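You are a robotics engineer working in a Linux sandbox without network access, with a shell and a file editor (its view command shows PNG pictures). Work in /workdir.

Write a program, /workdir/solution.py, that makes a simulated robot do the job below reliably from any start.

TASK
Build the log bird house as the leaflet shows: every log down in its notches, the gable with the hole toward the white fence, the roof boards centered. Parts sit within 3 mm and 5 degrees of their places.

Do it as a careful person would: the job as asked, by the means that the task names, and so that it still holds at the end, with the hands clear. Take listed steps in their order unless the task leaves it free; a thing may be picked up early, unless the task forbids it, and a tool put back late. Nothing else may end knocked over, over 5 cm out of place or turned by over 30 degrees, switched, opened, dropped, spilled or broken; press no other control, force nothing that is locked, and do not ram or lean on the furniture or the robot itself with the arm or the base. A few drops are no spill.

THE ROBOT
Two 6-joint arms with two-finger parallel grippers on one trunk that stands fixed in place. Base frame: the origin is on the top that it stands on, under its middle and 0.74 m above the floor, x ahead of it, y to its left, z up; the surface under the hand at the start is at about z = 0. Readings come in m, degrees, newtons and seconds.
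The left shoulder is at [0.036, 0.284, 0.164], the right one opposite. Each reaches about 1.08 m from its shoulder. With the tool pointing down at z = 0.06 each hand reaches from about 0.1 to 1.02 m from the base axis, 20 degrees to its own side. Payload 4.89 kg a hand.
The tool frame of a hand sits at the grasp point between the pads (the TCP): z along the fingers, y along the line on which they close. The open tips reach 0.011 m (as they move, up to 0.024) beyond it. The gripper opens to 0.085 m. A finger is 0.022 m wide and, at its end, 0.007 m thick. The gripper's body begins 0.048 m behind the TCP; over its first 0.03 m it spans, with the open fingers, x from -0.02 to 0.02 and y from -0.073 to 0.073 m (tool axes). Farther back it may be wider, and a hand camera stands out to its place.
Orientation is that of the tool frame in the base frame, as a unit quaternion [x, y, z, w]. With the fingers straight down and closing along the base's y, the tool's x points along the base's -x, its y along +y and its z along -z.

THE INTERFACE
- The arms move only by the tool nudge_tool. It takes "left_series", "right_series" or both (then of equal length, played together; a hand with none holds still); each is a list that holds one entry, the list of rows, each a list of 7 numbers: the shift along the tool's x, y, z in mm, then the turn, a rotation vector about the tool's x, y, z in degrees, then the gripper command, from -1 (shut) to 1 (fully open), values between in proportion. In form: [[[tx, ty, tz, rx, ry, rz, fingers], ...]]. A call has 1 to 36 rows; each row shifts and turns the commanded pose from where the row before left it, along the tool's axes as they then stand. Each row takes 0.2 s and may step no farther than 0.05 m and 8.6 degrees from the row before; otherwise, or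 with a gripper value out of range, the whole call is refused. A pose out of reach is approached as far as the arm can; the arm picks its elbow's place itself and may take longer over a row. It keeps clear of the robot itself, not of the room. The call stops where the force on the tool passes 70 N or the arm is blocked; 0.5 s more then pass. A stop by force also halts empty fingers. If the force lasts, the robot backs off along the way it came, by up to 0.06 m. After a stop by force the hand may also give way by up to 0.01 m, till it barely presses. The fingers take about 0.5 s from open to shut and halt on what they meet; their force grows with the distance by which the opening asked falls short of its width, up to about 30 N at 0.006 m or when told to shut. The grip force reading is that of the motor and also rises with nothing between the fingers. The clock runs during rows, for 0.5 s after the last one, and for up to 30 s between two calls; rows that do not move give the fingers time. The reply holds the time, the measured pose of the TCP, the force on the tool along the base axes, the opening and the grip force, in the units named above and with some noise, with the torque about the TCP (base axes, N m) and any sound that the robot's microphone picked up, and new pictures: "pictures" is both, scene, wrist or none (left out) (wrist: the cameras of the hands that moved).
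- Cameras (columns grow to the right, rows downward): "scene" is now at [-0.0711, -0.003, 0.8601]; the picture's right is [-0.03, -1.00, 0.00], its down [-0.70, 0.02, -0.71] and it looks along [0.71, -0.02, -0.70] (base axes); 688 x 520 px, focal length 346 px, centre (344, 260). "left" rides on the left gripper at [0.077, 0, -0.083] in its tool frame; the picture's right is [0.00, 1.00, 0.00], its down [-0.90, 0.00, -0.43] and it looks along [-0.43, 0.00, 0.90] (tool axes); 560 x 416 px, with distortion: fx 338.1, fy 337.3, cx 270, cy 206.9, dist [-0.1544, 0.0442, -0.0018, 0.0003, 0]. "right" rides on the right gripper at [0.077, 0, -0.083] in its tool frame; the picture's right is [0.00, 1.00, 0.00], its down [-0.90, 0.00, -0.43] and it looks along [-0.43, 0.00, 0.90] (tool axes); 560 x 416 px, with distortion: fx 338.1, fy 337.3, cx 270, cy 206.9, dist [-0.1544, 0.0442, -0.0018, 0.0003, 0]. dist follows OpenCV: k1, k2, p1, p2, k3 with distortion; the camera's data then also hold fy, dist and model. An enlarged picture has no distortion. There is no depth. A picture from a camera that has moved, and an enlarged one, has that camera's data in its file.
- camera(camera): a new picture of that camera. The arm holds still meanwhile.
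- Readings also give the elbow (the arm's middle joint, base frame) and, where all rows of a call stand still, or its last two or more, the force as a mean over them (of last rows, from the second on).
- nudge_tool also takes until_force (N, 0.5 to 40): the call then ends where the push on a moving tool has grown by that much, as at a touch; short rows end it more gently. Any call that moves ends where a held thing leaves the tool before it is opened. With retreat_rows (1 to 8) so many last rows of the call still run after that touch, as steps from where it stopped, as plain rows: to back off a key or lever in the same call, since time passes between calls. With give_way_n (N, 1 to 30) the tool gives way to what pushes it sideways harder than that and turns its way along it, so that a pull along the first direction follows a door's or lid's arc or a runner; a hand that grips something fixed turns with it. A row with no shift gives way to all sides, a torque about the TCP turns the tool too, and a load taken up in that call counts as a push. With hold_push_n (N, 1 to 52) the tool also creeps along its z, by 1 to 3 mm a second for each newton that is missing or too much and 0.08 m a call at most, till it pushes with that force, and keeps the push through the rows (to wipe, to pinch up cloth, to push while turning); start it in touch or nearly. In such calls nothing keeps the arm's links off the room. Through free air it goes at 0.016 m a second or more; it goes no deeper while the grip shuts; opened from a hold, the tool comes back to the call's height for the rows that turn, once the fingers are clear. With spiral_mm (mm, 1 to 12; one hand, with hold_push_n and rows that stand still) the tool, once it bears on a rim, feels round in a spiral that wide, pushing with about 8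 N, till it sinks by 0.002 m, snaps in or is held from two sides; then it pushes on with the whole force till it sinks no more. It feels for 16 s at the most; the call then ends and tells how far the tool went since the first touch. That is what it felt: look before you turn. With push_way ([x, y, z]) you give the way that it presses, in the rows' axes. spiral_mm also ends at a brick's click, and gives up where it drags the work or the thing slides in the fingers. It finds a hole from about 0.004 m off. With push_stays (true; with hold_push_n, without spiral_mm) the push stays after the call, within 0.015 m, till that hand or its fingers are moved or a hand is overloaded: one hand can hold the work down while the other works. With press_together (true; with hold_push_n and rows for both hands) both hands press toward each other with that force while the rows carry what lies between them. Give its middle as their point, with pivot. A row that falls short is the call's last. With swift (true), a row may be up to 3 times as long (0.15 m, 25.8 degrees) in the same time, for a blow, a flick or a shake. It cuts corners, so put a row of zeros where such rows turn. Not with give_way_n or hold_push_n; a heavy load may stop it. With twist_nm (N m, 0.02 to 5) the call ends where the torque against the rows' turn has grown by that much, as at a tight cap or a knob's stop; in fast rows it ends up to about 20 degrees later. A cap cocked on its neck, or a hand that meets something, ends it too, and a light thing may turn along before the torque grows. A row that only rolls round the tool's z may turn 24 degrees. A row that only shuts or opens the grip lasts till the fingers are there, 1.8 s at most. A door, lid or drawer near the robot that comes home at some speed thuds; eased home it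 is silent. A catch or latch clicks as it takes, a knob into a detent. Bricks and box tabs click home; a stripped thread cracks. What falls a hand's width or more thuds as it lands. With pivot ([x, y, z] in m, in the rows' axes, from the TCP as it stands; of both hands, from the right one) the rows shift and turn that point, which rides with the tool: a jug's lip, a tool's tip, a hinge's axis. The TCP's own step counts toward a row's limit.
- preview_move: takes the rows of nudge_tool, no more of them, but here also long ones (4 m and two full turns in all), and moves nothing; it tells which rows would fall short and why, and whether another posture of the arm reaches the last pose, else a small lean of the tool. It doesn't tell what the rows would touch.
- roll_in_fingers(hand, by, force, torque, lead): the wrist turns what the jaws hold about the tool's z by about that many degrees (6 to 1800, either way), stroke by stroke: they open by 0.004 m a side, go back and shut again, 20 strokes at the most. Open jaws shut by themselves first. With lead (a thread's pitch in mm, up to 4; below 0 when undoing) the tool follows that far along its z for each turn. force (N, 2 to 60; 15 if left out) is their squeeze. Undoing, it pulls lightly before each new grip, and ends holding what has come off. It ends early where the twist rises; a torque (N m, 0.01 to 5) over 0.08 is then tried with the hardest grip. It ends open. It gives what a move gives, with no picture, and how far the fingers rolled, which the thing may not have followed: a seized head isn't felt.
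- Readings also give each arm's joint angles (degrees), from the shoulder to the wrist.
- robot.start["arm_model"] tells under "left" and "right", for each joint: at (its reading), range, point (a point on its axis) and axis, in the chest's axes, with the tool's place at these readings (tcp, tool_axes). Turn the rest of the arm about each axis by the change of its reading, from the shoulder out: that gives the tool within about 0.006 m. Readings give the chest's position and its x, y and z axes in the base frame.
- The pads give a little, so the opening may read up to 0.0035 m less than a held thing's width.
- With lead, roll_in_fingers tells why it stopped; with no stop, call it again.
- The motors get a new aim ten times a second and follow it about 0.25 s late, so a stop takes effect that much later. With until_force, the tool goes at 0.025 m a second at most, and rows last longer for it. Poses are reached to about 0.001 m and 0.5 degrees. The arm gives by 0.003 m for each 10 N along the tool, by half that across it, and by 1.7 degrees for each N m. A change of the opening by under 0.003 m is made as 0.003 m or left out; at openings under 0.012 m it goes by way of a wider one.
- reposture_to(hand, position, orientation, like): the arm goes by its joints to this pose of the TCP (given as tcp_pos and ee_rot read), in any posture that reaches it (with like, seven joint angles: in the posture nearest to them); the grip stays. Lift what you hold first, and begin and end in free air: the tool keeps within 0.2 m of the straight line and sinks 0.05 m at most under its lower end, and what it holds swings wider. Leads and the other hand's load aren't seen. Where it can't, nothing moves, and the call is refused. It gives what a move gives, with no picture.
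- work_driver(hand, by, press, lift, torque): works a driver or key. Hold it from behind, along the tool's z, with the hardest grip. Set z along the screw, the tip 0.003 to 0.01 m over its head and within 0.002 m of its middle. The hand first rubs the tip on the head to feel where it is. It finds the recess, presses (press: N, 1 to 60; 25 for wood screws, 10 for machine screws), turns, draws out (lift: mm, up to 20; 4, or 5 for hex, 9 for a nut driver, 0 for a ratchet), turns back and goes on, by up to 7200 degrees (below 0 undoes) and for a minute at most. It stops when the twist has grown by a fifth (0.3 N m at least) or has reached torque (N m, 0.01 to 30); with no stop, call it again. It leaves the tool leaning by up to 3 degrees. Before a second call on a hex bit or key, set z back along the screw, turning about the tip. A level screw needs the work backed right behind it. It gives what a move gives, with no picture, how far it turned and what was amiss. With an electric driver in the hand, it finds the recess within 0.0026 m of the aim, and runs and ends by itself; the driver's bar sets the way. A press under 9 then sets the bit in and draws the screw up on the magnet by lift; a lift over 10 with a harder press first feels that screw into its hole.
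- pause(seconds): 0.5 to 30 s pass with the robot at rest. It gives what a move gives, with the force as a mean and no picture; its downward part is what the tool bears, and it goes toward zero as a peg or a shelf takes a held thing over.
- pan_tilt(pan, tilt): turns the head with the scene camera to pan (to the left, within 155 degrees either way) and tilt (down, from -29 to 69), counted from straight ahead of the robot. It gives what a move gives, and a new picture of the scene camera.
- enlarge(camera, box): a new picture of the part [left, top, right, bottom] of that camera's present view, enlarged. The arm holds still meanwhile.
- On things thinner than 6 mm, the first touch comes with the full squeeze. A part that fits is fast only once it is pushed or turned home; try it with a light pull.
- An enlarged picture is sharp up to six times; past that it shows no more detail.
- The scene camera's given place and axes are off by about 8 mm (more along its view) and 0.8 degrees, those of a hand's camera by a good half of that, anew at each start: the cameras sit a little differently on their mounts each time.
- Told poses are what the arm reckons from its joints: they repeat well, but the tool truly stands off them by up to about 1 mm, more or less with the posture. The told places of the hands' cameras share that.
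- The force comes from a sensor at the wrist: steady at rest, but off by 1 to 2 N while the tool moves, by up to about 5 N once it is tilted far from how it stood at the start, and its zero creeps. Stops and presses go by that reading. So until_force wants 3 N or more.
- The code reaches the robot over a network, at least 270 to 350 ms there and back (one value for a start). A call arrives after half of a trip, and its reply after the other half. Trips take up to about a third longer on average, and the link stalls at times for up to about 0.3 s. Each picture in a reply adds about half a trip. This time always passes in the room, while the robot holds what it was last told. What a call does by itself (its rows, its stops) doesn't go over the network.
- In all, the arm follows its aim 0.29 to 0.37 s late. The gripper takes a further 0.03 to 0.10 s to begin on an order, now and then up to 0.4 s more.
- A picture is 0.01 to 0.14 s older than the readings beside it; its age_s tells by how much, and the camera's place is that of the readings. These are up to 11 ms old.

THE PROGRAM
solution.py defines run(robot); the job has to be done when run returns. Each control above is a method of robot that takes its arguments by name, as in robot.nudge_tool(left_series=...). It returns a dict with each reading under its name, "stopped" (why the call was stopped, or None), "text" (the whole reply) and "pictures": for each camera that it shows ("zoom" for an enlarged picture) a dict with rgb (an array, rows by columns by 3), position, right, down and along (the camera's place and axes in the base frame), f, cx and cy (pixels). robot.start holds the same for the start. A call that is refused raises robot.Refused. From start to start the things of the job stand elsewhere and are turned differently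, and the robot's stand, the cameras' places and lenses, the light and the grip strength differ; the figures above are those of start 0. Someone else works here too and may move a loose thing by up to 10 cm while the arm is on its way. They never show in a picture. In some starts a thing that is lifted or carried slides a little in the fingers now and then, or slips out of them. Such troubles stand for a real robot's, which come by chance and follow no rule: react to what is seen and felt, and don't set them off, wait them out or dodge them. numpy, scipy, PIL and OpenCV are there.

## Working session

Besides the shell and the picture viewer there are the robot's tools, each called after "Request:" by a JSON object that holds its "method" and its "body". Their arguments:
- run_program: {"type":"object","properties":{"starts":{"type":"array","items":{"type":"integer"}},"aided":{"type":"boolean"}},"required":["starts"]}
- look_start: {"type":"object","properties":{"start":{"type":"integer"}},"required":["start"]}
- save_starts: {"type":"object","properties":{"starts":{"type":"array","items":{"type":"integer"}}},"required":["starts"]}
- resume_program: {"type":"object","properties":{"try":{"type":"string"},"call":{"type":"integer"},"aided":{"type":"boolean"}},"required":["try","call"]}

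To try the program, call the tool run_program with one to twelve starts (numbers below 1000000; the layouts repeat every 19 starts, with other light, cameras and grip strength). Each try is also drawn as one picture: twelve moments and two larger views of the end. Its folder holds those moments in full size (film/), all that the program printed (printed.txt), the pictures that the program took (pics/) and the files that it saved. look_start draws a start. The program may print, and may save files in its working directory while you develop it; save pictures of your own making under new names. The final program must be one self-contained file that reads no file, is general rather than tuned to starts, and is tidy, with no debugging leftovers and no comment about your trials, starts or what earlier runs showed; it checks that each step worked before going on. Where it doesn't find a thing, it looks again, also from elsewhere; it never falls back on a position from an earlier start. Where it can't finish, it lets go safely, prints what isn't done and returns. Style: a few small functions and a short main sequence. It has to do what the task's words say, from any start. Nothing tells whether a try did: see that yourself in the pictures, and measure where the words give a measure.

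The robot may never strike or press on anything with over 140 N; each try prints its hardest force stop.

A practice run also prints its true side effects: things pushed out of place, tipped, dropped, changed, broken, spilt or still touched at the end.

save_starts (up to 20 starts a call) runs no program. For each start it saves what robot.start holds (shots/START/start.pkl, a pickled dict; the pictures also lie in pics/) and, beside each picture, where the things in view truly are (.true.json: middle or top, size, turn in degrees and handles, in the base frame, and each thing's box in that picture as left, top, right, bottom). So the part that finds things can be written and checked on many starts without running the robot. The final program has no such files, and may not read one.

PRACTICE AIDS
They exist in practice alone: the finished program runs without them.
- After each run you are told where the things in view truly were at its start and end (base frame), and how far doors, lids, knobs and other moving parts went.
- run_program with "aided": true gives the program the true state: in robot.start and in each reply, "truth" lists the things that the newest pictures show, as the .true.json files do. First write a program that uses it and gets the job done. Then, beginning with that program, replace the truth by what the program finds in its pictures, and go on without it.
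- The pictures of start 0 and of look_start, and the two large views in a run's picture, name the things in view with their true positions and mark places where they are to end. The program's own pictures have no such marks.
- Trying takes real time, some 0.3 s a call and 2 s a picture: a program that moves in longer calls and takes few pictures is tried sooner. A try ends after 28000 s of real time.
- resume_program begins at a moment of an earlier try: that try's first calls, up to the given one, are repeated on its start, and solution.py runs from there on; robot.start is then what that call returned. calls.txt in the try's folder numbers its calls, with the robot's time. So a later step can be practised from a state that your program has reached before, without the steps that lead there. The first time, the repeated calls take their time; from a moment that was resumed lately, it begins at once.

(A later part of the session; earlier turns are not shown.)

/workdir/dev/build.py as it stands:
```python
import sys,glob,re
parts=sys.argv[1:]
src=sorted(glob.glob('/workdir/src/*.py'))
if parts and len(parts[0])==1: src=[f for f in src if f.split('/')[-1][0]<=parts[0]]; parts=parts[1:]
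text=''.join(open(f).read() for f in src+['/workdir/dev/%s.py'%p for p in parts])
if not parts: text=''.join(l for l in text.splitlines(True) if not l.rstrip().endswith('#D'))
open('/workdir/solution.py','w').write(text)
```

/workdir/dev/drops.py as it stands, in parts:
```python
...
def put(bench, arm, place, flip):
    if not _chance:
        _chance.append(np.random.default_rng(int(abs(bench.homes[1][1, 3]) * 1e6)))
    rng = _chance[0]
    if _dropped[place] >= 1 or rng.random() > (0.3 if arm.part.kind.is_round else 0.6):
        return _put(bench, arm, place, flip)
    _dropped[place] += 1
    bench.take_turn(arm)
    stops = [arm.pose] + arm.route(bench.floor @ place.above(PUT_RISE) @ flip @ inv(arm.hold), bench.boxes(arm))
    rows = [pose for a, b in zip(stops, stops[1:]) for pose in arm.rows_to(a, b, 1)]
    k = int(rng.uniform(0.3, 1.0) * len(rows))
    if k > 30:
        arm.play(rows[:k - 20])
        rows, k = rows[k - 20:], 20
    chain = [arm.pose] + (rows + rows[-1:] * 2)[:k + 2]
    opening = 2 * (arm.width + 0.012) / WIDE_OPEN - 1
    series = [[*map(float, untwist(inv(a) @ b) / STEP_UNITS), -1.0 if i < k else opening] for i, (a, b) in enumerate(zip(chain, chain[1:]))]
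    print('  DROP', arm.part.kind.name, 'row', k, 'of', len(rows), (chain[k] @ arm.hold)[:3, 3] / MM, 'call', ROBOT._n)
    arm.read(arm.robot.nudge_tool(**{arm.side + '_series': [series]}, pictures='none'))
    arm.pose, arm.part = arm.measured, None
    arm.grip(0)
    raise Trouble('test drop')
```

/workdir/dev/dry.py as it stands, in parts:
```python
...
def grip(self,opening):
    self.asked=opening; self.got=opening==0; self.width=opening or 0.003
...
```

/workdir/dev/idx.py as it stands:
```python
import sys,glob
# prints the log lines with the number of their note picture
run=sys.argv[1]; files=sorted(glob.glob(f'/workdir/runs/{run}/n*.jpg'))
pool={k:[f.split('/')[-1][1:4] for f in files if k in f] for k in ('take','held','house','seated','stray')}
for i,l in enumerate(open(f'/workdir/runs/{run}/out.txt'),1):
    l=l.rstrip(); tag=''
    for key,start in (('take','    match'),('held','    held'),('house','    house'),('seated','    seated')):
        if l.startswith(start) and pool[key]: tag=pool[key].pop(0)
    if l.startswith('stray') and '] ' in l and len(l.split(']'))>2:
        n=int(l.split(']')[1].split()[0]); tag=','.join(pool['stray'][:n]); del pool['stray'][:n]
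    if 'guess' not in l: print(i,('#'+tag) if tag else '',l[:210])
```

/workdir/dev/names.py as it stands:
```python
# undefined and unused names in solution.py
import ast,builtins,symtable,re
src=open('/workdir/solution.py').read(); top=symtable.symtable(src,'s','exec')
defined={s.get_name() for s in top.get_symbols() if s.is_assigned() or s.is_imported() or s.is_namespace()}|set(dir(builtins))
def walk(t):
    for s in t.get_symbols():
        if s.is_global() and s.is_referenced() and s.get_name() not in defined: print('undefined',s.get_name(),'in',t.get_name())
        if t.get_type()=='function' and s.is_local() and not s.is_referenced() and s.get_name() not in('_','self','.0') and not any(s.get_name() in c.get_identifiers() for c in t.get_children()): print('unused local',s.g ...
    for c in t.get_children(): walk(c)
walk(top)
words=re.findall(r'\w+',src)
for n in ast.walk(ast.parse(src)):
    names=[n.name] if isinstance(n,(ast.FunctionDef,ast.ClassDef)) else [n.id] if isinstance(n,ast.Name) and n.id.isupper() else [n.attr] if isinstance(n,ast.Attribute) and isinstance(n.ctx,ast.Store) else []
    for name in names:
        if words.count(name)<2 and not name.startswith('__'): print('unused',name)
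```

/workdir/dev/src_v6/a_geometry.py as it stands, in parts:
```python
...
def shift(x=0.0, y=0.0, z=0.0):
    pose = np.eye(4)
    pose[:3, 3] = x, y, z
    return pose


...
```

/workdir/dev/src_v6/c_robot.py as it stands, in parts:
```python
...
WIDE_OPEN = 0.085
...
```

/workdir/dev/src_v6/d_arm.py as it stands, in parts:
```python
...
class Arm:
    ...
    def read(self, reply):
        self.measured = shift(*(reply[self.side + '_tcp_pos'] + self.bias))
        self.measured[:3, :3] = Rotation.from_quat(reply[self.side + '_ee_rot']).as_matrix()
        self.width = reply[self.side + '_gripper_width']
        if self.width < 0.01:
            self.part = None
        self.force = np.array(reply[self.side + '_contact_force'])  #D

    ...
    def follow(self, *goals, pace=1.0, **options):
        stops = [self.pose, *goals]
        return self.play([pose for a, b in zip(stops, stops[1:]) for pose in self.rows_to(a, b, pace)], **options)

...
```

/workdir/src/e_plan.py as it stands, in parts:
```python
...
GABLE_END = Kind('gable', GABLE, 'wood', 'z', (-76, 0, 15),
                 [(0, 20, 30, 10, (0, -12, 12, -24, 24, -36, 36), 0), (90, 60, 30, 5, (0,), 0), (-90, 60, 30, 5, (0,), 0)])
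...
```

View /workdir/v/a.png

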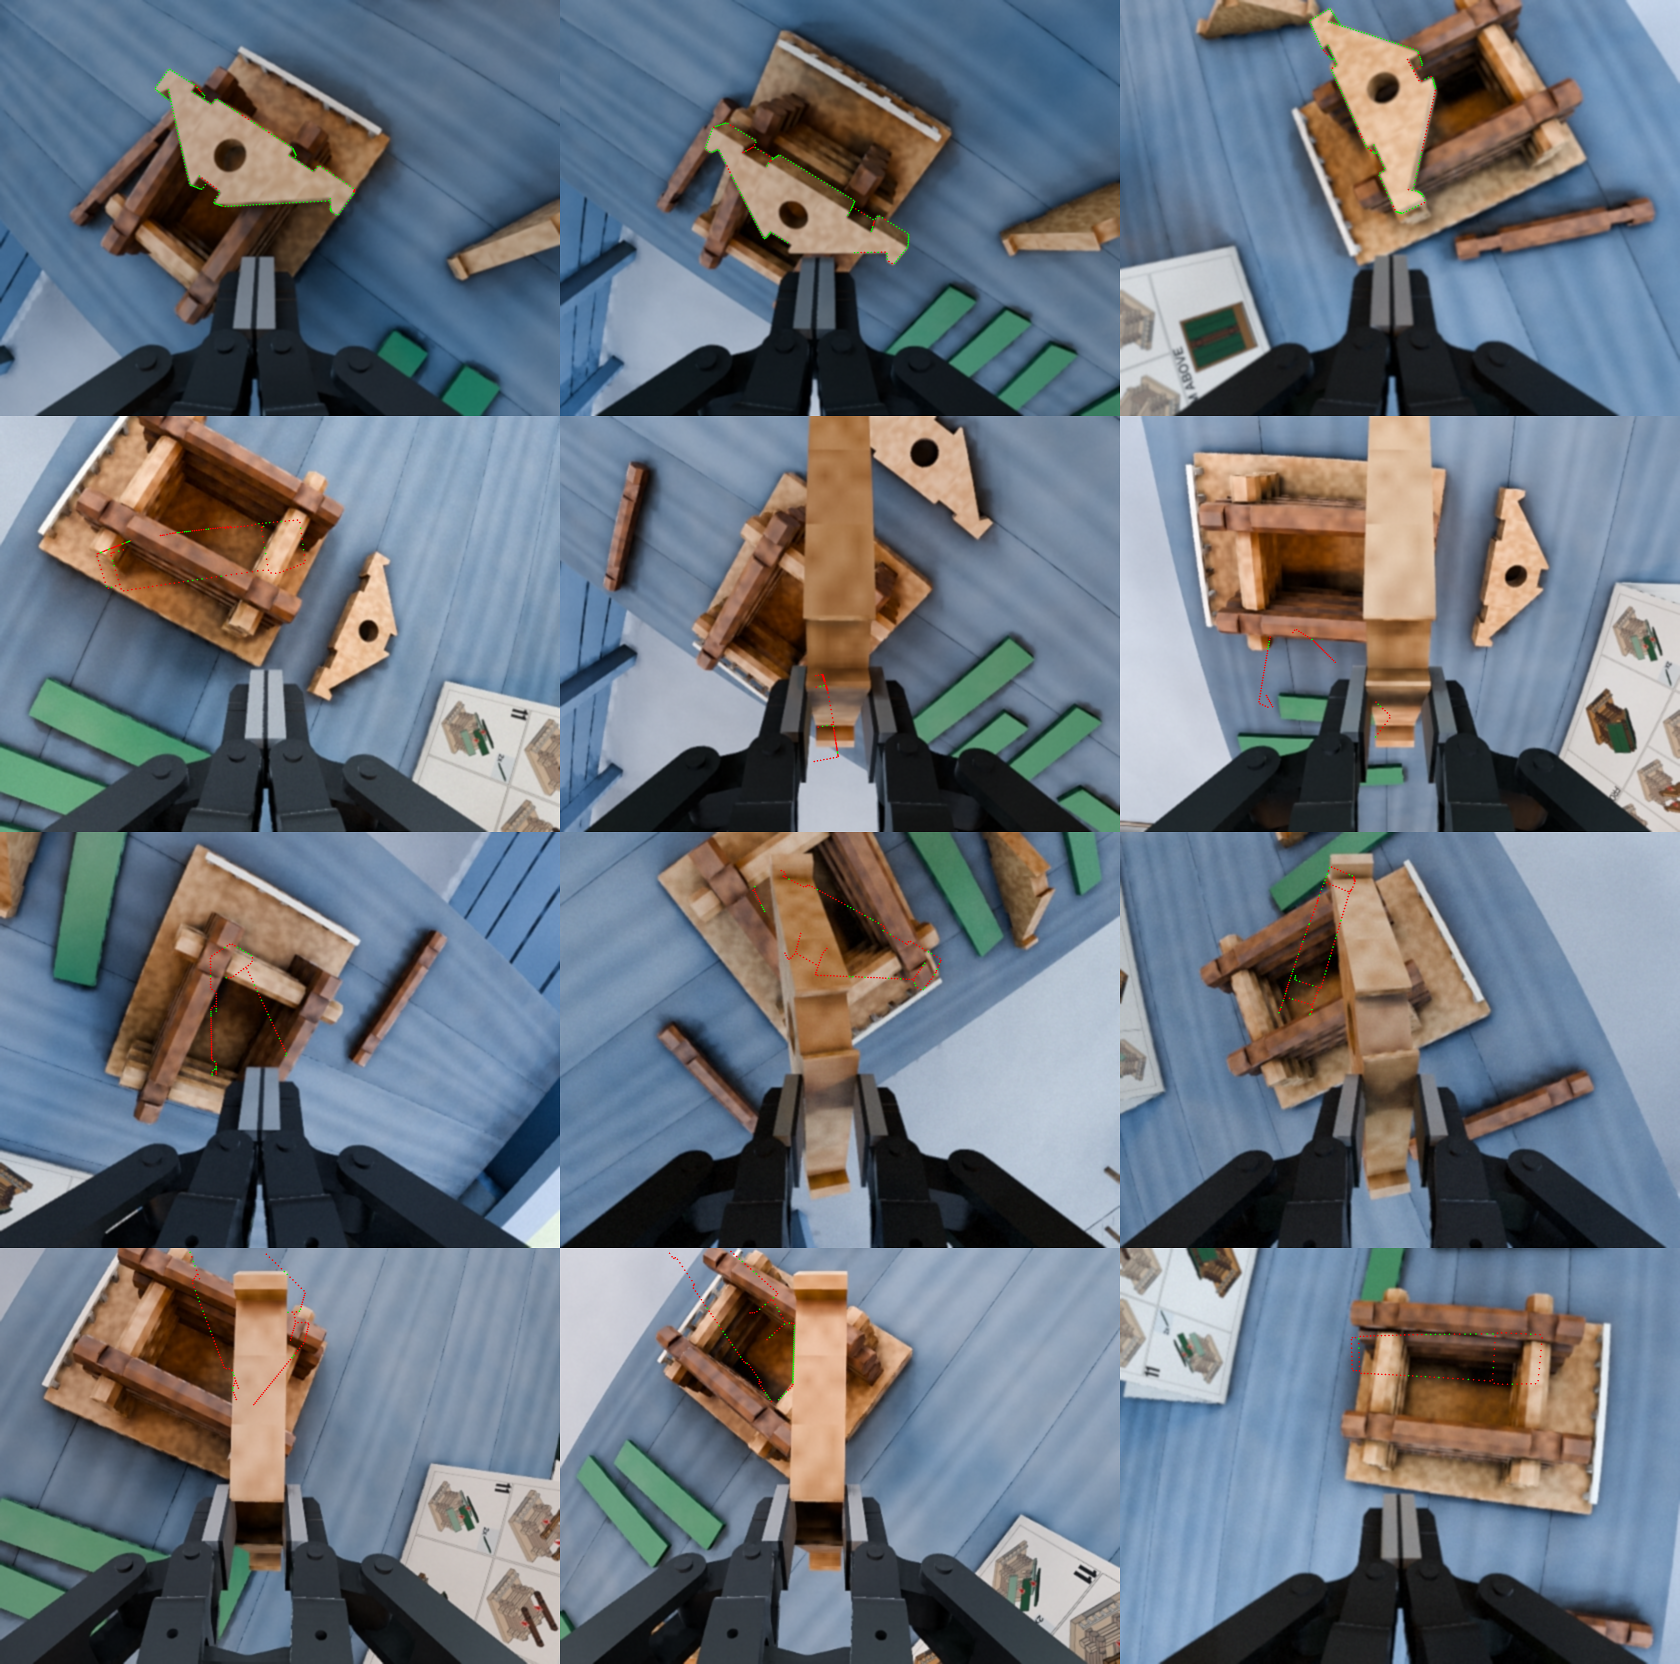

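```bash
cd /workdir && python3 - <<'E'
s=open('dev/drops.py').read()
s=s.replace("""    arm.pose, arm.part = arm.measured, None
    arm.grip(0)
""","""    arm.pose, arm.part = arm.measured, None
    arm.asked = (opening + 1) * WIDE_OPEN / 2
    if place.kind is GABLE_END:
        arm.follow(shift(z=0.045) @ arm.pose)
    arm.grip(0)
""")
open('dev/drops.py','w').write(s)
E
python3 dev/build.py j hook drops && python3 dev/names.py | grep -v "unused local" ; cp -r src dev/src_v7
```

```text
undefined ROBOT in fill
undefined ROBOT in _tagged
undefined ROBOT in keep
undefined ROBOT in run
undefined ROBOT in put
```

Request:
{"method": "run_program", "body": {"starts": [38,39,40,41,42,43,44,45,47,48,49,65]}}

```text
start 38: the program ran to its end; ended at 1641 s after 562 calls; force stops 1, the hardest at 77 N; side effects: none; picture: runs/020_start38/film.png
truly, at the start (base frame, m): bird house floor middle [0.824, 0.031, 0.022], turned 93.0 degrees; short log middle [0.71, -0.106, 0.011], turned 174.0 degrees; short log middle [0.721, -0.192, 0.011], turned -159.0 degrees; short log middle [0.738, -0.331, 0.011], turned 7.0 degrees; short log middle [0.719, -0.272, 0.011], turned 171.0 degrees; short log middle [0.685, -0.479, 0.011], turned 5.0 degrees; short log middle [0.687, -0.407, 0.011], turned 159.0 degrees; long log middle [0.907, -0.117, 0.011], turned 178.0 degrees; long log middle [0.926, -0.173, 0.011], turned 173.0 degrees; long log middle [0.919, -0.219, 0.011], turned -180.0 degrees; long log middle [0.918, -0.266, 0.011], turned -179.0 degrees; long log middle [0.921, -0.469, 0.011], turned -152.0 degrees; long log middle [0.929, -0.344, 0.011], turned 25.0 degrees; long log middle [0.835, 0.163, 0.011], turned -176.0 degrees;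 entrance gable middle [0.73, 0.285, 0.03], turned 102.0 degrees; plain gable middle [0.654, 0.206, 0.03], turned 79.0 degrees
truly, at the end (base frame, m): bird house floor middle [0.824, 0.031, 0.022], turned 93.0 degrees; short log middle [0.746, 0.027, 0.033], turned -87.0 degrees; short log middle [0.746, 0.028, 0.055], turned -88.0 degrees; short log middle [0.866, 0.03, 0.077], turned -89.0 degrees; short log middle [0.866, 0.031, 0.055], turned 92.0 degrees; short log middle [0.746, 0.029, 0.077], turned -89.0 degrees; short log middle [0.866, 0.032, 0.033], turned 93.0 degrees; long log middle [0.804, 0.075, 0.044], turned 2.0 degrees; long log middle [0.926, -0.173, 0.011], turned 173.0 degrees; long log middle [0.805, 0.075, 0.066], turned -179.0 degrees; long log middle [0.806, -0.017, 0.091], turned 178.0 degrees; long log middle [0.805, 0.075, 0.088], turned -180.0 degrees; long log middle [0.807, -0.015, 0.066], turned -179.0 degrees; long log middle [0.808, -0.015, 0.044], turned 2.0 degrees; entrance gable middle [0.73, 0.285, 0.03], turned 102.0 degrees; plain gable middle [0.658, 0.011, 0.017], turned 108.0 degrees
Looking again: test drop.
Looking again: the right hand missed its part.
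Looking again: the right hand missed its part.
Looking again: test drop.
Looking again: test drop.
Looking again: test drop.
Looking again: the left arm did not get through (stopped in row 3 (left hand): the force on the tool passed its limit at 77 N (the readings are from after the stop); the commanded pose is now the meas
Looking again: the right arm did not get through (None).
Looking again: the right arm did not get through (None).
Looking again: the right arm did not get through (None).
Looking again: the right arm did not get through (None).
Looking again: the right arm did not get through (None).
Looking again: the right arm did not get through (None).
Looking again: the right arm did not get through (None).
Looking again: the right arm did not get through (None).
Looking again: the right arm did not get through (None).
Looking again: the right arm did not get through (None).
Stopped: too many tries have failed.
Stopped: the right arm did not get through (None).
Not done: gable with the hole, plain gable, ridge log, lower roof board, lower roof board, upper roof board, upper roof board.

start 39: the program ran to its end; ended at 2545 s after 885 calls; force stops 0; side effects: none; picture: runs/020_start39/film.png
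truly, at the start (base frame, m): bird house floor middle [0.877, 0.027, 0.022], turned 87.0 degrees; short log middle [0.663, -0.102, 0.011], turned 175.0 degrees; short log middle [0.697, -0.175, 0.011], turned 169.0 degrees; short log middle [0.676, -0.377, 0.011], turned 7.0 degrees; short log middle [0.714, -0.273, 0.011], turned 180.0 degrees; short log middle [0.69, -0.229, 0.011], turned 1.0 degrees; short log middle [0.641, -0.486, 0.011], turned -7.0 degrees; long log middle [0.933, -0.106, 0.011], turned 178.0 degrees; long log middle [0.917, -0.155, 0.011], turned 176.0 degrees; long log middle [0.907, -0.222, 0.011], turned -179.0 degrees; long log middle [0.798, -0.317, 0.011], turned -179.0 degrees; long log middle [0.93, -0.479, 0.011], turned 152.0 degrees; long log middle [0.887, -0.364, 0.011], turned -174.0 degrees; long log middle [0.835, 0.167, 0.011], turned -171.0 degrees; entrance gable middle [0.613, 0.112, 0.03], turned -87.0 degrees; plain gable middle [0.675, 0.25, 0.03], turned -97.0 degrees
truly, at the end (base frame, m): bird house floor middle [0.877, 0.027, 0.022], turned 87.0 degrees; short log middle [0.799, 0.031, 0.033], turned 87.0 degrees; short log middle [0.919, 0.024, 0.033], turned -93.0 degrees; short log middle [0.921, 0.025, 0.077], turned -93.0 degrees; short log middle [0.92, 0.025, 0.055], turned 87.0 degrees; short log middle [0.8, 0.031, 0.055], turned 87.0 degrees; short log middle [0.8, 0.031, 0.077], turned 87.0 degrees; long log middle [0.857, -0.017, 0.044], turned 177.0 degrees; long log middle [0.861, 0.029, 0.146], turned -4.0 degrees; long log middle [0.858, -0.017, 0.088], turned -3.0 degrees; long log middle [0.863, 0.073, 0.066], turned -3.0 degrees; long log middle [0.863, 0.073, 0.088], turned 177.0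 degrees; long log middle [0.858, -0.017, 0.066], turned -3.0 degrees; long log middle [0.862, 0.072, 0.044], turned 177.0 degrees; entrance gable middle [0.921, 0.025, 0.118], turned -93.0 degrees; plain gable middle [0.801, 0.032, 0.118], turned -93.0 degrees
Looking again: test drop.
Looking again: the part slipped out of the right hand.
Looking again: test drop.
Looking again: test drop.
Looking again: the right arm did not get through (stopped in row 7 (right hand): the held thing left the tool; the commanded pose is now the measured one).
Looking again: the part slipped out of the left hand.
Looking again: the left arm did not get through (stopped in row 6 (left hand): the held thing left the tool; the commanded pose is now the measured one).
Looking again: the part slipped out of the right hand.
Looking again: the part slipped out of the left hand.
Looking again: test drop.
Looking again: test drop.
Looking again: the part slipped out of the left hand.
Looking again: test drop.
Looking again: test drop.
Looking again: test drop.
The bird house is built.

start 40: the program ran to its end; ended at 3198 s after 1085 calls; force stops 0; side effects: none; picture: runs/020_start40/film.png
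truly, at the start (base frame, m): bird house floor middle [0.839, 0.034, 0.022], turned -95.0 degrees; short log middle [0.719, -0.097, 0.011], turned -175.0 degrees; short log middle [0.711, -0.176, 0.011], turned -178.0 degrees; short log middle [0.652, -0.255, 0.011], turned 159.0 degrees; short log middle [0.649, 0.013, 0.011], turned 76.0 degrees; short log middle [0.643, -0.34, 0.011], turned -174.0 degrees; short log middle [0.621, -0.459, 0.011], turned -153.0 degrees; long log middle [0.919, -0.108, 0.011], turned 177.0 degrees; long log middle [0.913, -0.177, 0.011], turned 179.0 degrees; long log middle [0.899, -0.238, 0.011], turned 173.0 degrees; long log middle [0.868, -0.465, 0.011], turned -177.0 degrees; long log middle [0.921, -0.313, 0.011], turned -173.0 degrees; long log middle [0.931, -0.368, 0.011], turned 179.0 degrees; long log middle [0.905, 0.162, 0.011], turned -179.0 degrees; entrance gable middle [0.738, 0.444, 0.03], turned 70.0 degrees; plain gable middle [0.679, 0.192, 0.03], turned 85.0 degrees
truly, at the end (base frame, m): bird house floor middle [0.839, 0.034, 0.022], turned -95.0 degrees; short log middle [0.797, 0.038, 0.077], turned 85.0 degrees; short log middle [0.916, 0.028, 0.055], turned 85.0 degrees; short log middle [0.917, 0.027, 0.033], turned -95.0 degrees; short log middle [0.797, 0.038, 0.055], turned 85.0 degrees; short log middle [0.917, 0.027, 0.077], turned -95.0 degrees; short log middle [0.797, 0.038, 0.033], turned 85.0 degrees; long log middle [0.853, -0.012, 0.044], turned -5.0 degrees; long log middle [0.861, 0.077, 0.066], turned 175.0 degrees; long log middle [0.853, -0.013, 0.088], turned 175.0 degrees; long log middle [0.853, -0.012, 0.066], turned -5.0 degrees; long log middle [0.861, 0.078, 0.088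], turned -5.0 degrees; long log middle [0.84, -0.07, 0.011], turned 176.0 degrees; long log middle [0.861, 0.078, 0.044], turned 175.0 degrees; entrance gable middle [0.796, 0.038, 0.118], turned 85.0 degrees; plain gable middle [0.916, 0.027, 0.118], turned 85.0 degrees
Looking again: test drop.
Looking again: test drop.
Looking again: test drop.
Looking again: the left hand missed its part.
Looking again: the left hand missed its part.
Looking again: the right arm did not get through (stopped in row 6 (right hand): the held thing left the tool; the commanded pose is now the measured one).
Looking again: test drop.
Looking again: test drop.
Looking again: test drop.
Looking again: the part slipped out of the right hand.
Looking again: the long log is not where it was.
Looking again: the left arm did not get through (stopped in row 15 (left hand): the held thing left the tool; the commanded pose is now the measured one).
Looking again: the gable with the hole does not sit in its place.
Looking again: the left arm did not get through (stopped in row 4 (right hand): the held thing left the tool; the commanded pose is now the measured one).
Looking again: the right hand missed its part.
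Looking again: the right hand missed its part.
Looking again: the right hand missed its part.
Looking again: the right hand missed its part.
Stopped: too many tries have failed.
Not done: ridge log, lower roof board, lower roof board, upper roof board, upper roof board.

start 41: the program ran to its end; ended at 1842 s after 670 calls; force stops 0; side effects: none; picture: runs/020_start41/film.png
truly, at the start (base frame, m): bird house floor middle [0.837, 0.049, 0.022], turned 92.0 degrees; short log middle [0.636, -0.12, 0.011], turned 62.0 degrees; short log middle [0.633, 0.042, 0.011], turned 50.0 degrees; short log middle [0.645, -0.233, 0.011], turned 178.0 degrees; short log middle [0.696, -0.284, 0.011], turned 175.0 degrees; short log middle [0.684, -0.354, 0.011], turned -5.0 degrees; short log middle [0.588, -0.427, 0.011], turned -23.0 degrees; long log middle [0.874, -0.126, 0.011], turned -2.0 degrees; long log middle [0.836, -0.17, 0.011], turned 179.0 degrees; long log middle [0.912, -0.226, 0.011], turned -178.0 degrees; long log middle [0.923, -0.281, 0.011], turned -176.0 degrees; long log middle [0.905, -0.33, 0.011], turned -180.0 degrees; long log middle [0.883, -0.448, 0.011], turned -123.0 degrees; long log middle [0.865, 0.289, 0.011], turned 6.0 degrees; entrance gable middle [0.609, 0.264, 0.03], turned 95.0 degrees; plain gable middle [0.681, 0.277, 0.03], turned 73.0 degrees
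truly, at the end (base frame, m): bird house floor middle [0.837, 0.049, 0.022], turned 92.0 degrees; short log middle [0.76, 0.047, 0.055], turned 92.0 degrees; short log middle [0.76, 0.047, 0.033], turned 92.0 degrees; short log middle [0.76, 0.048, 0.077], turned -88.0 degrees; short log middle [0.88, 0.051, 0.077], turned 92.0 degrees; short log middle [0.88, 0.051, 0.033], turned -88.0 degrees; short log middle [0.88, 0.051, 0.055], turned -88.0 degrees; long log middle [0.821, 0.004, 0.044], turned 2.0 degrees; long log middle [0.821, 0.004, 0.066], turned -178.0 degrees; long log middle [0.819, 0.094, 0.066], turned -179.0 degrees; long log middle [0.819, 0.094, 0.088], turned 2.0 degrees; long log middle [0.821, 0.004, 0.088], turned -178.0 degrees; long log middle [0.818, 0.094, 0.044], turned -178.0 degrees; long log middle [0.819, 0.049, 0.146], turned 2.0 degrees; entrance gable middle [0.88, 0.051, 0.118], turned 92.0 degrees; plain gable middle [0.76, 0.047, 0.118], turned 92.0 degrees
Looking again: test drop.
Looking again: test drop.
Looking again: test drop.
The bird house is built.

start 42: the program ran to its end; ended at 2471 s after 879 calls; force stops 0; side effects: none; picture: runs/020_start42/film.png
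truly, at the start (base frame, m): bird house floor middle [0.854, -0.03, 0.022], turned 89.0 degrees; short log middle [0.703, -0.153, 0.011], turned 180.0 degrees; short log middle [0.689, -0.2, 0.011], turned 175.0 degrees; short log middle [0.689, -0.262, 0.011], turned 0.0 degrees; short log middle [0.656, -0.333, 0.011], turned 6.0 degrees; short log middle [0.873, -0.554, 0.011], turned -166.0 degrees; short log middle [0.685, -0.533, 0.011], turned 99.0 degrees; long log middle [0.913, -0.168, 0.011], turned -178.0 degrees; long log middle [0.906, -0.223, 0.011], turned 178.0 degrees; long log middle [0.895, -0.272, 0.011], turned -174.0 degrees; long log middle [0.892, -0.327, 0.011], turned -175.0 degrees; long log middle [0.863, -0.386, 0.011], turned 177.0 degrees; long log middle [0.903, -0.467, 0.011], turned -171.0 degrees; long log middle [0.663, -0.025, 0.011], turned 118.0 degrees; entrance gable middle [0.769, 0.199, 0.03], turned 85.0 degrees; plain gable middle [0.688, 0.169, 0.03], turned -115.0 degrees
truly, at the end (base frame, m): bird house floor middle [0.854, -0.03, 0.022], turned 89.0 degrees; short log middle [0.777, -0.028, 0.033], turned 89.0 degrees; short log middle [0.777, -0.028, 0.055], turned -91.0 degrees; short log middle [0.897, -0.03, 0.033], turned -91.0 degrees; short log middle [0.897, -0.031, 0.055], turned -91.0 degrees; short log middle [0.777, -0.028, 0.077], turned 89.0 degrees; long log middle [0.836, -0.075, 0.044], turned 179.0 degrees; long log middle [0.837, -0.03, 0.146], turned 179.0 degrees; long log middle [0.836, -0.075, 0.066], turned 179.0 degrees; long log middle [0.838, 0.015, 0.066], turned -1.0 degrees; long log middle [0.836, -0.074, 0.088], turned 179.0 degrees; long log middle [0.838, 0.016, 0.088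], turned -1.0 degrees; long log middle [0.838, 0.015, 0.044], turned -1.0 degrees; entrance gable middle [0.896, -0.031, 0.118], turned 89.0 degrees; plain gable middle [0.776, -0.028, 0.118], turned 89.0 degrees; green roof board middle [0.838, 0.032, 0.116], turned 89.0 degrees
Looking again: test drop.
Looking again: test drop.
Looking again: the part slipped out of the right hand.
Looking again: test drop.
Looking again: test drop.
Looking again: test drop.
Looking again: test drop.
Looking again: test drop.
Looking again: test drop.
Looking again: the left hand missed its part.
Looking again: the left hand missed its part.
Looking again: the left hand missed its part.
The bird house is built.

start 43: the program ran to its end; ended at 3299 s after 1107 calls; force stops 0; side effects: none; picture: runs/020_start43/film.png
truly, at the start (base frame, m): bird house floor middle [0.833, 0.03, 0.022], turned 90.0 degrees; short log middle [0.63, 0.196, 0.011], turned -79.0 degrees; short log middle [0.647, -0.04, 0.011], turned -57.0 degrees; short log middle [0.654, -0.198, 0.011], turned -115.0 degrees; short log middle [0.664, -0.478, 0.011], turned -174.0 degrees; short log middle [0.71, -0.337, 0.011], turned 177.0 degrees; short log middle [0.715, -0.38, 0.011], turned 179.0 degrees; long log middle [0.83, -0.171, 0.011], turned -178.0 degrees; long log middle [0.993, -0.065, 0.011], turned -102.0 degrees; long log middle [0.923, -0.227, 0.011], turned 178.0 degrees; long log middle [0.898, -0.3, 0.011], turned 178.0 degrees; long log middle [0.825, -0.48, 0.011], turned 131.0 degrees; long log middle [0.966, -0.445, 0.011], turned 65.0 degrees; long log middle [0.914, 0.17, 0.011], turned 177.0 degrees; entrance gable middle [0.757, 0.256, 0.03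], turned 73.0 degrees; plain gable middle [0.693, 0.258, 0.03], turned 87.0 degrees
truly, at the end (base frame, m): bird house floor middle [0.832, 0.03, 0.022], turned 90.0 degrees; short log middle [0.873, 0.03, 0.077], turned -89.0 degrees; short log middle [0.874, 0.03, 0.055], turned 91.0 degrees; short log middle [0.755, 0.03, 0.033], turned -90.0 degrees; short log middle [0.874, 0.03, 0.033], turned 90.0 degrees; short log middle [0.754, 0.029, 0.055], turned -89.0 degrees; short log middle [0.753, 0.029, 0.077], turned -89.0 degrees; long log middle [0.814, -0.015, 0.044], turned -180.0 degrees; long log middle [0.814, 0.075, 0.044], turned -180.0 degrees; long log middle [0.813, 0.029, 0.146], turned -180.0 degrees; long log middle [0.814, -0.016, 0.066], turned -180.0 degrees; long log middle [0.813, 0.074, 0.066], turned -179.0 degrees; long log middle [0.814, -0.016, 0.088], turned 0.0 degrees; long log middle [0.813, 0.074, 0.088], turned -180.0 degrees; entrance gable middle [0.873, 0.029, 0.118], turned -90.0 degrees; plain gable middle [0.753, 0.029, 0.118], turned -90.0 degrees
Looking again: the short log is not where it was.
Looking again: test drop.
Looking again: test drop.
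Looking again: test drop.
Looking again: test drop.
Looking again: test drop.
Looking again: test drop.
Looking again: test drop.
Looking again: test drop.
Looking again: the part slipped out of the left hand.
Looking again: test drop.
Looking again: test drop.
Looking again: test drop.
Looking again: test drop.
Looking again: test drop.
Looking again: the part slipped out of the right hand.
The bird house is built.

start 44: the program ran to its end; ended at 3756 s after 1178 calls; force stops 0; side effects: none; picture: runs/020_start44/film.png
truly, at the start (base frame, m): bird house floor middle [0.792, 0.009, 0.022], turned -88.0 degrees; short log middle [0.682, -0.116, 0.011], turned 176.0 degrees; short log middle [0.698, -0.179, 0.011], turned -180.0 degrees; short log middle [0.715, -0.232, 0.011], turned 179.0 degrees; short log middle [0.828, -0.28, 0.011], turned 7.0 degrees; short log middle [0.557, -0.238, 0.011], turned 98.0 degrees; short log middle [0.947, -0.508, 0.011], turned -140.0 degrees; long log middle [0.91, -0.118, 0.011], turned -179.0 degrees; long log middle [0.91, -0.168, 0.011], turned 179.0 degrees; long log middle [0.773, -0.425, 0.011], turned 101.0 degrees; long log middle [0.933, -0.215, 0.011], turned -5.0 degrees; long log middle [0.91, -0.327, 0.011], turned -179.0 degrees; long log middle [0.91, -0.38, 0.011], turned 179.0 degrees; long log middle [0.897, 0.16, 0.011], turned -168.0 degrees; entrance gable middle [0.608, 0.091, 0.03], turned -73.0 degrees; plain gable middle [0.659, 0.25, 0.03], turned 155.0 degrees
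truly, at the end (base frame, m): bird house floor middle [0.792, 0.009, 0.022], turned -88.0 degrees; short log middle [0.87, 0.012, 0.077], turned 91.0 degrees; short log middle [0.75, 0.008, 0.077], turned 92.0 degrees; short log middle [0.87, 0.011, 0.033], turned 92.0 degrees; short log middle [0.75, 0.008, 0.033], turned -88.0 degrees; short log middle [0.75, 0.008, 0.055], turned 92.0 degrees; short log middle [0.87, 0.011, 0.055], turned -89.0 degrees; long log middle [0.809, 0.055, 0.044], turned -179.0 degrees; long log middle [0.809, 0.055, 0.066], turned -178.0 degrees; long log middle [0.811, -0.035, 0.088], turned -179.0 degrees; long log middle [0.81, 0.01, 0.146], turned 1.0 degrees; long log middle [0.811, -0.035, 0.066], turned -178.0 degrees; long log middle [0.808, 0.055, 0.088], turned -179.0 degrees; long log middle [0.812, -0.035, 0.044], turned -179.0 degrees; entrance gable middle [0.75, 0.008, 0.118], turned 91.0 degrees; plain gable middle [0.87, 0.011, 0.118], turned 91.0 degrees
Looking again: test drop.
Looking again: test drop.
Looking again: test drop.
Looking again: test drop.
Looking again: test drop.
Looking again: the left hand missed its part.
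Looking again: the roof board is not where it was.
Looking again: test drop.
Looking again: the roof board is not where it was.
Looking again: test drop.
Stopped: too many tries have failed.
Not done: upper roof board.

start 45: the program ran to its end; ended at 4539 s after 1458 calls; force stops 0; side effects: none; picture: runs/020_start45/film.png
truly, at the start (base frame, m): bird house floor middle [0.804, 0.044, 0.022], turned 90.0 degrees; short log middle [0.489, -0.241, 0.011], turned 22.0 degrees; short log middle [0.682, -0.142, 0.011], turned 160.0 degrees; short log middle [0.677, -0.245, 0.011], turned 163.0 degrees; short log middle [0.691, -0.502, 0.011], turned 29.0 degrees; short log middle [0.919, -0.507, 0.011], turned 153.0 degrees; short log middle [0.676, -0.35, 0.011], turned -145.0 degrees; long log middle [0.901, -0.086, 0.011], turned 177.0 degrees; long log middle [0.911, -0.149, 0.011], turned -174.0 degrees; long log middle [0.912, -0.215, 0.011], turned 175.0 degrees; long log middle [0.894, -0.279, 0.011], turned 175.0 degrees; long log middle [0.902, -0.335, 0.011], turned 177.0 degrees; long log middle [0.926, -0.389, 0.011], turned -171.0 degrees; long log middle [0.903, 0.169, 0.011], turned 177.0 degrees; entrance gable middle [0.707, 0.305, 0.03], turned -107.0 degrees; plain gable middle [0.616, 0.228, 0.03], turned -101.0 degrees
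truly, at the end (base frame, m): bird house floor middle [0.804, 0.044, 0.022], turned 90.0 degrees; short log middle [0.726, 0.043, 0.055], turned -90.0 degrees; short log middle [0.847, 0.043, 0.033], turned -90.0 degrees; short log middle [0.727, 0.043, 0.033], turned 90.0 degrees; short log middle [0.726, 0.042, 0.077], turned -90.0 degrees; short log middle [0.845, 0.042, 0.077], turned -90.0 degrees; short log middle [0.846, 0.042, 0.055], turned -90.0 degrees; long log middle [0.786, 0.088, 0.044], turned 180.0 degrees; long log middle [0.786, 0.043, 0.146], turned 180.0 degrees; long log middle [0.786, -0.002, 0.044], turned 180.0 degrees; long log middle [0.786, 0.087, 0.088], turned 180.0 degrees; long log middle [0.786, -0.003, 0.066], turned 180.0 degrees; long log middle [0.786, 0.087, 0.066], turned 180.0 degrees; long log middle [0.785, -0.003, 0.088], turned 180.0 degrees; entrance gable middle [0.846, 0.043, 0.118], turned -90.0 degrees; plain gable middle [0.726, 0.043, 0.118], turned -90.0 degrees
Looking again: test drop.
Looking again: test drop.
Looking again: test drop.
Looking again: no long log is found.
Looking again: no long log is found.
Looking again: no long log is found.
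Looking again: test drop.
Looking again: test drop.
Looking again: the left hand missed its part.
Looking again: the roof board is not where it was.
Looking again: the roof board is not where it was.
Looking again: test drop.
Looking again: the left arm did not get through (stopped in row 6 (left hand): the held thing left the tool; the commanded pose is now the measured one).
Looking again: the upper roof board does not sit in its place.
Looking again: the lower roof board does not sit in its place.
Stopped: too many tries have failed.
Not done: lower roof board.

start 47: the program ran to its end; ended at 1914 s after 693 calls; force stops 0; side effects: none; picture: runs/020_start47/film.png
truly, at the start (base frame, m): bird house floor middle [0.87, -0.022, 0.022], turned 85.0 degrees; short log middle [0.674, -0.178, 0.011], turned -178.0 degrees; short log middle [0.732, -0.224, 0.011], turned -175.0 degrees; short log middle [0.694, -0.271, 0.011], turned 178.0 degrees; short log middle [0.496, -0.356, 0.011], turned 62.0 degrees; short log middle [0.636, -0.379, 0.011], turned -168.0 degrees; short log middle [0.813, -0.517, 0.011], turned -29.0 degrees; long log middle [0.896, -0.167, 0.011], turned -174.0 degrees; long log middle [0.916, -0.226, 0.011], turned 177.0 degrees; long log middle [0.917, -0.268, 0.011], turned 179.0 degrees; long log middle [0.848, -0.327, 0.011], turned 172.0 degrees; long log middle [0.91, -0.377, 0.011], turned -179.0 degrees; long log middle [0.929, -0.537, 0.011], turned -80.0 degrees; long log middle [0.826, 0.118, 0.011], turned 170.0 degrees; entrance gable middle [0.685, 0.017, 0.03], turned 72.0 degrees; plain gable middle [0.615, 0.165, 0.03], turned -91.0 degrees
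truly, at the end (base frame, m): bird house floor middle [0.87, -0.022, 0.022], turned 85.0 degrees; short log middle [0.793, -0.015, 0.033], turned 85.0 degrees; short log middle [0.794, -0.015, 0.055], turned -95.0 degrees; short log middle [0.793, -0.015, 0.077], turned -95.0 degrees; short log middle [0.913, -0.025, 0.077], turned -95.0 degrees; short log middle [0.913, -0.026, 0.055], turned -95.0 degrees; short log middle [0.913, -0.026, 0.033], turned -95.0 degrees; long log middle [0.849, -0.065, 0.044], turned 175.0 degrees; long log middle [0.849, -0.065, 0.066], turned 175.0 degrees; long log middle [0.849, -0.065, 0.088], turned 175.0 degrees; long log middle [0.857, 0.025, 0.088], turned -5.0 degrees; long log middle [0.857, 0.024, 0.066], turned -5.0 degrees; long log middle [0.853, -0.02, 0.146], turned 175.0 degrees; long log middle [0.857, 0.024, 0.044], turned 175.0 degrees; entrance gable middle [0.912, -0.025, 0.118], turned 85.0 degrees; plain gable middle [0.793, -0.015, 0.118], turned 85.0 degrees
Looking again: test drop.
Looking again: test drop.
Looking again: test drop.
Looking again: the right arm did not get through (stopped in row 7 (right hand): the held thing left the tool; the commanded pose is now the measured one).
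Looking again: the roof board is not where it was.
Looking again: test drop.
Looking again: the part slipped out of the right hand.
The bird house is built.

start 48: the program ran to its end; ended at 2137 s after 779 calls; force stops 1, the hardest at 70 N; side effects: none; picture: runs/020_start48/film.png
truly, at the start (base frame, m): bird house floor middle [0.718, -0.076, 0.022], turned 85.0 degrees; short log middle [0.728, -0.217, 0.011], turned 170.0 degrees; short log middle [0.702, -0.269, 0.011], turned 177.0 degrees; short log middle [0.715, -0.321, 0.011], turned 179.0 degrees; short log middle [0.718, -0.361, 0.011], turned 178.0 degrees; short log middle [0.598, -0.396, 0.011], turned -91.0 degrees; short log middle [0.654, -0.59, 0.011], turned 96.0 degrees; long log middle [0.996, -0.12, 0.011], turned -111.0 degrees; long log middle [0.903, -0.279, 0.011], turned 179.0 degrees; long log middle [0.907, -0.328, 0.011], turned -5.0 degrees; long log middle [0.918, -0.374, 0.011], turned -178.0 degrees; long log middle [0.865, -0.421, 0.011], turned 1.0 degrees; long log middle [0.897, -0.01, 0.011], turned -107.0 degrees; entrance gable middle [0.638, 0.14, 0.03], turned 120.0 degrees; plain gable middle [0.656, 0.299, 0.03], turned -142.0 degrees; green roof board middle [0.934, 0.126, 0.005], turned 89.0 degrees
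truly, at the end (base frame, m): bird house floor middle [0.718, -0.076, 0.022], turned 85.0 degrees; short log middle [0.641, -0.069, 0.033], turned -95.0 degrees; short log middle [0.761, -0.079, 0.055], turned 85.0 degrees; short log middle [0.76, -0.079, 0.033], turned -94.0 degrees; short log middle [0.641, -0.069, 0.055], turned -94.0 degrees; short log middle [0.76, -0.08, 0.077], turned -95.0 degrees; short log middle [0.641, -0.07, 0.077], turned 86.0 degrees; long log middle [0.7, -0.074, 0.146], turned 175.0 degrees; long log middle [0.697, -0.119, 0.066], turned 176.0 degrees; long log middle [0.697, -0.119, 0.044], turned -5.0 degrees; long log middle [0.704, -0.03, 0.066], turned 175.0 degrees; long log middle [0.704, -0.029, 0.088], turned -5.0 degrees; long log middle [0.697, -0.119, 0.088], turned 175.0 degrees; long log middle [0.704, -0.029, 0.044], turned -5.0 degrees; entrance gable middle [0.76, -0.079, 0.118], turned -95.0 degrees; plain gable middle [0.64, -0.069, 0.118], turned -95.0 degrees
Looking again: test drop.
Looking again: test drop.
Looking again: test drop.
Looking again: test drop.
Looking again: test drop.
Looking again: the part slipped out of the right hand.
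Looking again: the right arm did not get through (stopped in row 3 (right hand): the held thing left the tool; the commanded pose is now the measured one).
Looking again: test drop.
Looking again: test drop.
Looking again: test drop.
Looking again: test drop.
Looking again: test drop.
Looking again: the roof board is not where it was.
The bird house is built.

start 49: the program ran to its end; ended at 1587 s after 586 calls; force stops 0; side effects: none; picture: runs/020_start49/film.png
truly, at the start (base frame, m): bird house floor middle [0.827, -0.093, 0.022], turned 92.0 degrees; short log middle [0.688, -0.215, 0.011], turned -177.0 degrees; short log middle [0.732, -0.28, 0.011], turned -179.0 degrees; short log middle [0.645, -0.056, 0.011], turned 81.0 degrees; short log middle [0.651, -0.354, 0.011], turned 167.0 degrees; short log middle [0.774, -0.547, 0.011], turned -67.0 degrees; short log middle [0.572, -0.538, 0.011], turned 168.0 degrees; long log middle [0.929, -0.222, 0.011], turned -175.0 degrees; long log middle [0.925, -0.269, 0.011], turned 179.0 degrees; long log middle [0.879, -0.326, 0.011], turned 179.0 degrees; long log middle [0.911, -0.385, 0.011], turned -179.0 degrees; long log middle [0.91, -0.427, 0.011], turned -179.0 degrees; long log middle [0.919, -0.57, 0.011], turned -145.0 degrees; long log middle [0.907, 0.131, 0.011], turned 4.0 degrees; entrance gable middle [0.767, 0.171, 0.03], turned 89.0 degrees; plain gable middle [0.631, 0.127, 0.03], turned 122.0 degrees
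truly, at the end (base frame, m): bird house floor middle [0.827, -0.093, 0.022], turned 92.0 degrees; short log middle [0.87, -0.092, 0.033], turned -89.0 degrees; short log middle [0.75, -0.096, 0.055], turned -88.0 degrees; short log middle [0.75, -0.095, 0.033], turned -88.0 degrees; short log middle [0.75, -0.096, 0.077], turned 92.0 degrees; short log middle [0.87, -0.092, 0.077], turned -88.0 degrees; short log middle [0.87, -0.092, 0.055], turned -88.0 degrees; long log middle [0.809, -0.049, 0.044], turned -178.0 degrees; long log middle [0.809, -0.049, 0.066], turned -178.0 degrees; long log middle [0.812, -0.139, 0.044], turned -178.0 degrees; long log middle [0.812, -0.139, 0.066], turned -178.0 degrees; long log middle [0.808, -0.049, 0.088], turned -178.0 degrees; long log middle [0.811, -0.139, 0.088], turned -178.0 degrees; long log middle [0.81, -0.094, 0.146], turned 2.0 degrees; entrance gable middle [0.87, -0.092, 0.118], turned 92.0 degrees; plain gable middle [0.75, -0.097, 0.118], turned -88.0 degrees
Looking again: the part slipped out of the right hand.
Looking again: test drop.
Looking again: the right arm did not get through (stopped in row 18 (right hand): the held thing left the tool; the commanded pose is now the measured one).
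The bird house is built.

start 65: the program ran to its end; ended at 2462 s after 829 calls; force stops 0; side effects: none; picture: runs/020_start65/film.png
truly, at the start (base frame, m): bird house floor middle [0.812, 0.097, 0.022], turned 97.0 degrees; short log middle [0.62, 0.096, 0.011], turned -74.0 degrees; short log middle [0.737, -0.041, 0.011], turned -179.0 degrees; short log middle [0.79, -0.122, 0.011], turned -172.0 degrees; short log middle [0.725, -0.199, 0.011], turned 174.0 degrees; short log middle [0.661, -0.296, 0.011], turned 164.0 degrees; short log middle [0.711, -0.421, 0.011], turned 77.0 degrees; long log middle [0.921, -0.049, 0.011], turned 169.0 degrees; long log middle [0.602, -0.143, 0.011], turned 84.0 degrees; long log middle [0.906, -0.18, 0.011], turned -180.0 degrees; long log middle [0.907, -0.237, 0.011], turned 180.0 degrees; long log middle [0.905, -0.294, 0.011], turned 180.0 degrees; long log middle [0.872, -0.37, 0.011], turned 26.0 degrees; long log middle [1.009, 0.13, 0.011], turned 90.0 degrees; entrance gable middle [0.729, 0.322, 0.03], turned -120.0 degrees; plain gable middle [0.705, 0.474, 0.03], turned 20.0 degrees
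truly, at the end (base frame, m): bird house floor middle [0.812, 0.097, 0.022], turned 97.0 degrees; short log middle [0.855, 0.101, 0.033], turned 96.0 degrees; short log middle [0.735, 0.088, 0.033], turned 96.0 degrees; short log middle [0.854, 0.101, 0.077], turned 97.0 degrees; short log middle [0.854, 0.102, 0.055], turned -83.0 degrees; short log middle [0.735, 0.087, 0.055], turned 97.0 degrees; short log middle [0.734, 0.087, 0.077], turned 97.0 degrees; long log middle [0.79, 0.139, 0.044], turned -173.0 degrees; long log middle [0.8, 0.049, 0.066], turned 7.0 degrees; long log middle [0.8, 0.049, 0.088], turned -173.0 degrees; long log middle [0.789, 0.139, 0.088], turned -173.0 degrees; long log middle [0.794, 0.094, 0.146], turned -173.0 degrees; long log middle [0.789, 0.139, 0.066], turned 7.0 degrees; long log middle [0.799, 0.05, 0.044], turned -173.0 degrees; entrance gable middle [0.854, 0.101, 0.118], turned 97.0 degrees; plain gable middle [0.735, 0.086, 0.118], turned -83.0 degrees
Looking again: test drop.
Looking again: test drop.
Looking again: test drop.
Looking again: test drop.
Looking again: test drop.
Looking again: the left hand missed its part.
Looking again: test drop.
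Looking again: test drop.
Looking again: test drop.
Looking again: test drop.
Looking again: test drop.
Looking again: test drop.
The bird house is built.
```

```bash
cd /workdir; python3 dev/idx.py 020_start38 | grep -B32 -A14 -m1 "call.*passed its limit" | cut -c1-230
```

```text
318 #126     house 0.61 [807.1  30.    3. ] [-0.32 -0.19  0.45]
319 #127     held 0.78 w 20.0 [ 0.52 -0.    0.58  0.    0.05 -0.01] [31. 25. 11. 10.]
320 #128     house 0.61 [807.3  29.8   3. ] [-0.35 -0.21  0.49]
321      down None short 2.2 [-3.2  0.9  0.8]
322      home short 1.0 [-3.   1.   2.4]
323 #129     house 0.65 [806.8  29.7   2.9] [0.05 0.02 0.36]
324 #130     seated 0.80 [ 0.26 -0.16  0.2  -0.01 -0.05 -0.16] 56 50
325  gable with the hole call 456
326    cost 0.0
327    take left gable [653.7 207.   79. ] +0/+0 lean 0
328 #131     match 0.90 [-0.53 -0.65  1.03 -0.01 -0.04 -0.06]
329      width 20.0 None
330 #132     held 0.84 w 20.0 [-0.45  0.16  0.06 -0.01  0.07  0.01] [39. 34. 31. 31.]
331    DROP gable row 10 of 12 [734.17  39.33 144.73] call 464
332  Looking again: test drop.
333  house again 3 49 0.54 [807.1  30.2   2.9]
334  loose 3 r [872. 237.   3.] 0.84 | r [886. 306.  -7.] 0.91 | r [876. 384.   4.] 0.91
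347        fits [(213, 0.81), (-115, 0.26), (-131, 0.27), (-88, 0.34), (-135, 0.28), (-146, 0.26), (-102, 0.24), (-126, 0.26), (-163, 0.23), (-5, 0.41), (-51, 0.3), (-22, 0.4)]
348 #133,134,135 stray gable [0.75 0.03 0.21] 3 0.81 [744.09  27.23 109.04  66.34  72.67  73.7 ]
349  gable [744.   27.1  95.3] 0.8857117582072493 ring 0.06283726
350 #136     seated 0.69 [ 0.51  0.34 -0.55 -0.05 -0.06  0.09] 88 92
351 #137     seated 0.74 [ 1.3  -0.11 -0.81 -0.   -0.05  0.17] 111 114
352  gable with the hole call 485
353    cost -26.0
354    take left gable [744.1  27.2  95.4] +0/+0/r-90 lean 0
355 #138     match 0.85 [-0.49  0.57 -0.24  0.02 -0.05 -0.23]
356      width 57.9 None
357 #139     held 0.82 w 57.9 [-0.07 -0.97  0.56  0.01 -0.11 -0.02] [46. 41. 39. 38.]
358    meeting cost 1.6
359    hand over left [0.62 0.02 0.09] +24/+25
360 #140     held 0.81 w 57.9 [ 0.04 -0.11 -0.04  0.02  0.09  0.07] [ 45.   5.   3. -10.]
361      width 20.0 None
362    [call 500 t=1448.9] stopped in row 3 (left hand): the force on the tool passed its limit at 77 N (the readings are from after the stop); the commanded pose is now the measured one
363  Looking again: the left arm did not get through (stopped in row 3 (left hand): the force on the tool passed its limit at 77 N (the readings are from after the stop); the commanded pose is now the measured one).
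364  Looking again: the right arm did not get through (None).
365  Looking again: the right arm did not get through (None).
366  Looking again: the right arm did not get through (None).
367  Looking again: the right arm did not get through (None).
368  Looking again: the right arm did not get through (None).
369  Looking again: the right arm did not get through (None).
370  Looking again: the right arm did not get through (None).
371  Looking again: the right arm did not get through (None).
372  Looking again: the right arm did not get through (None).
373  Looking again: the right arm did not get through (None).
374  Stopped: too many tries have failed.
375    set down [620.   0. -90.]
376  Stopped: the right arm did not get through (None).
```

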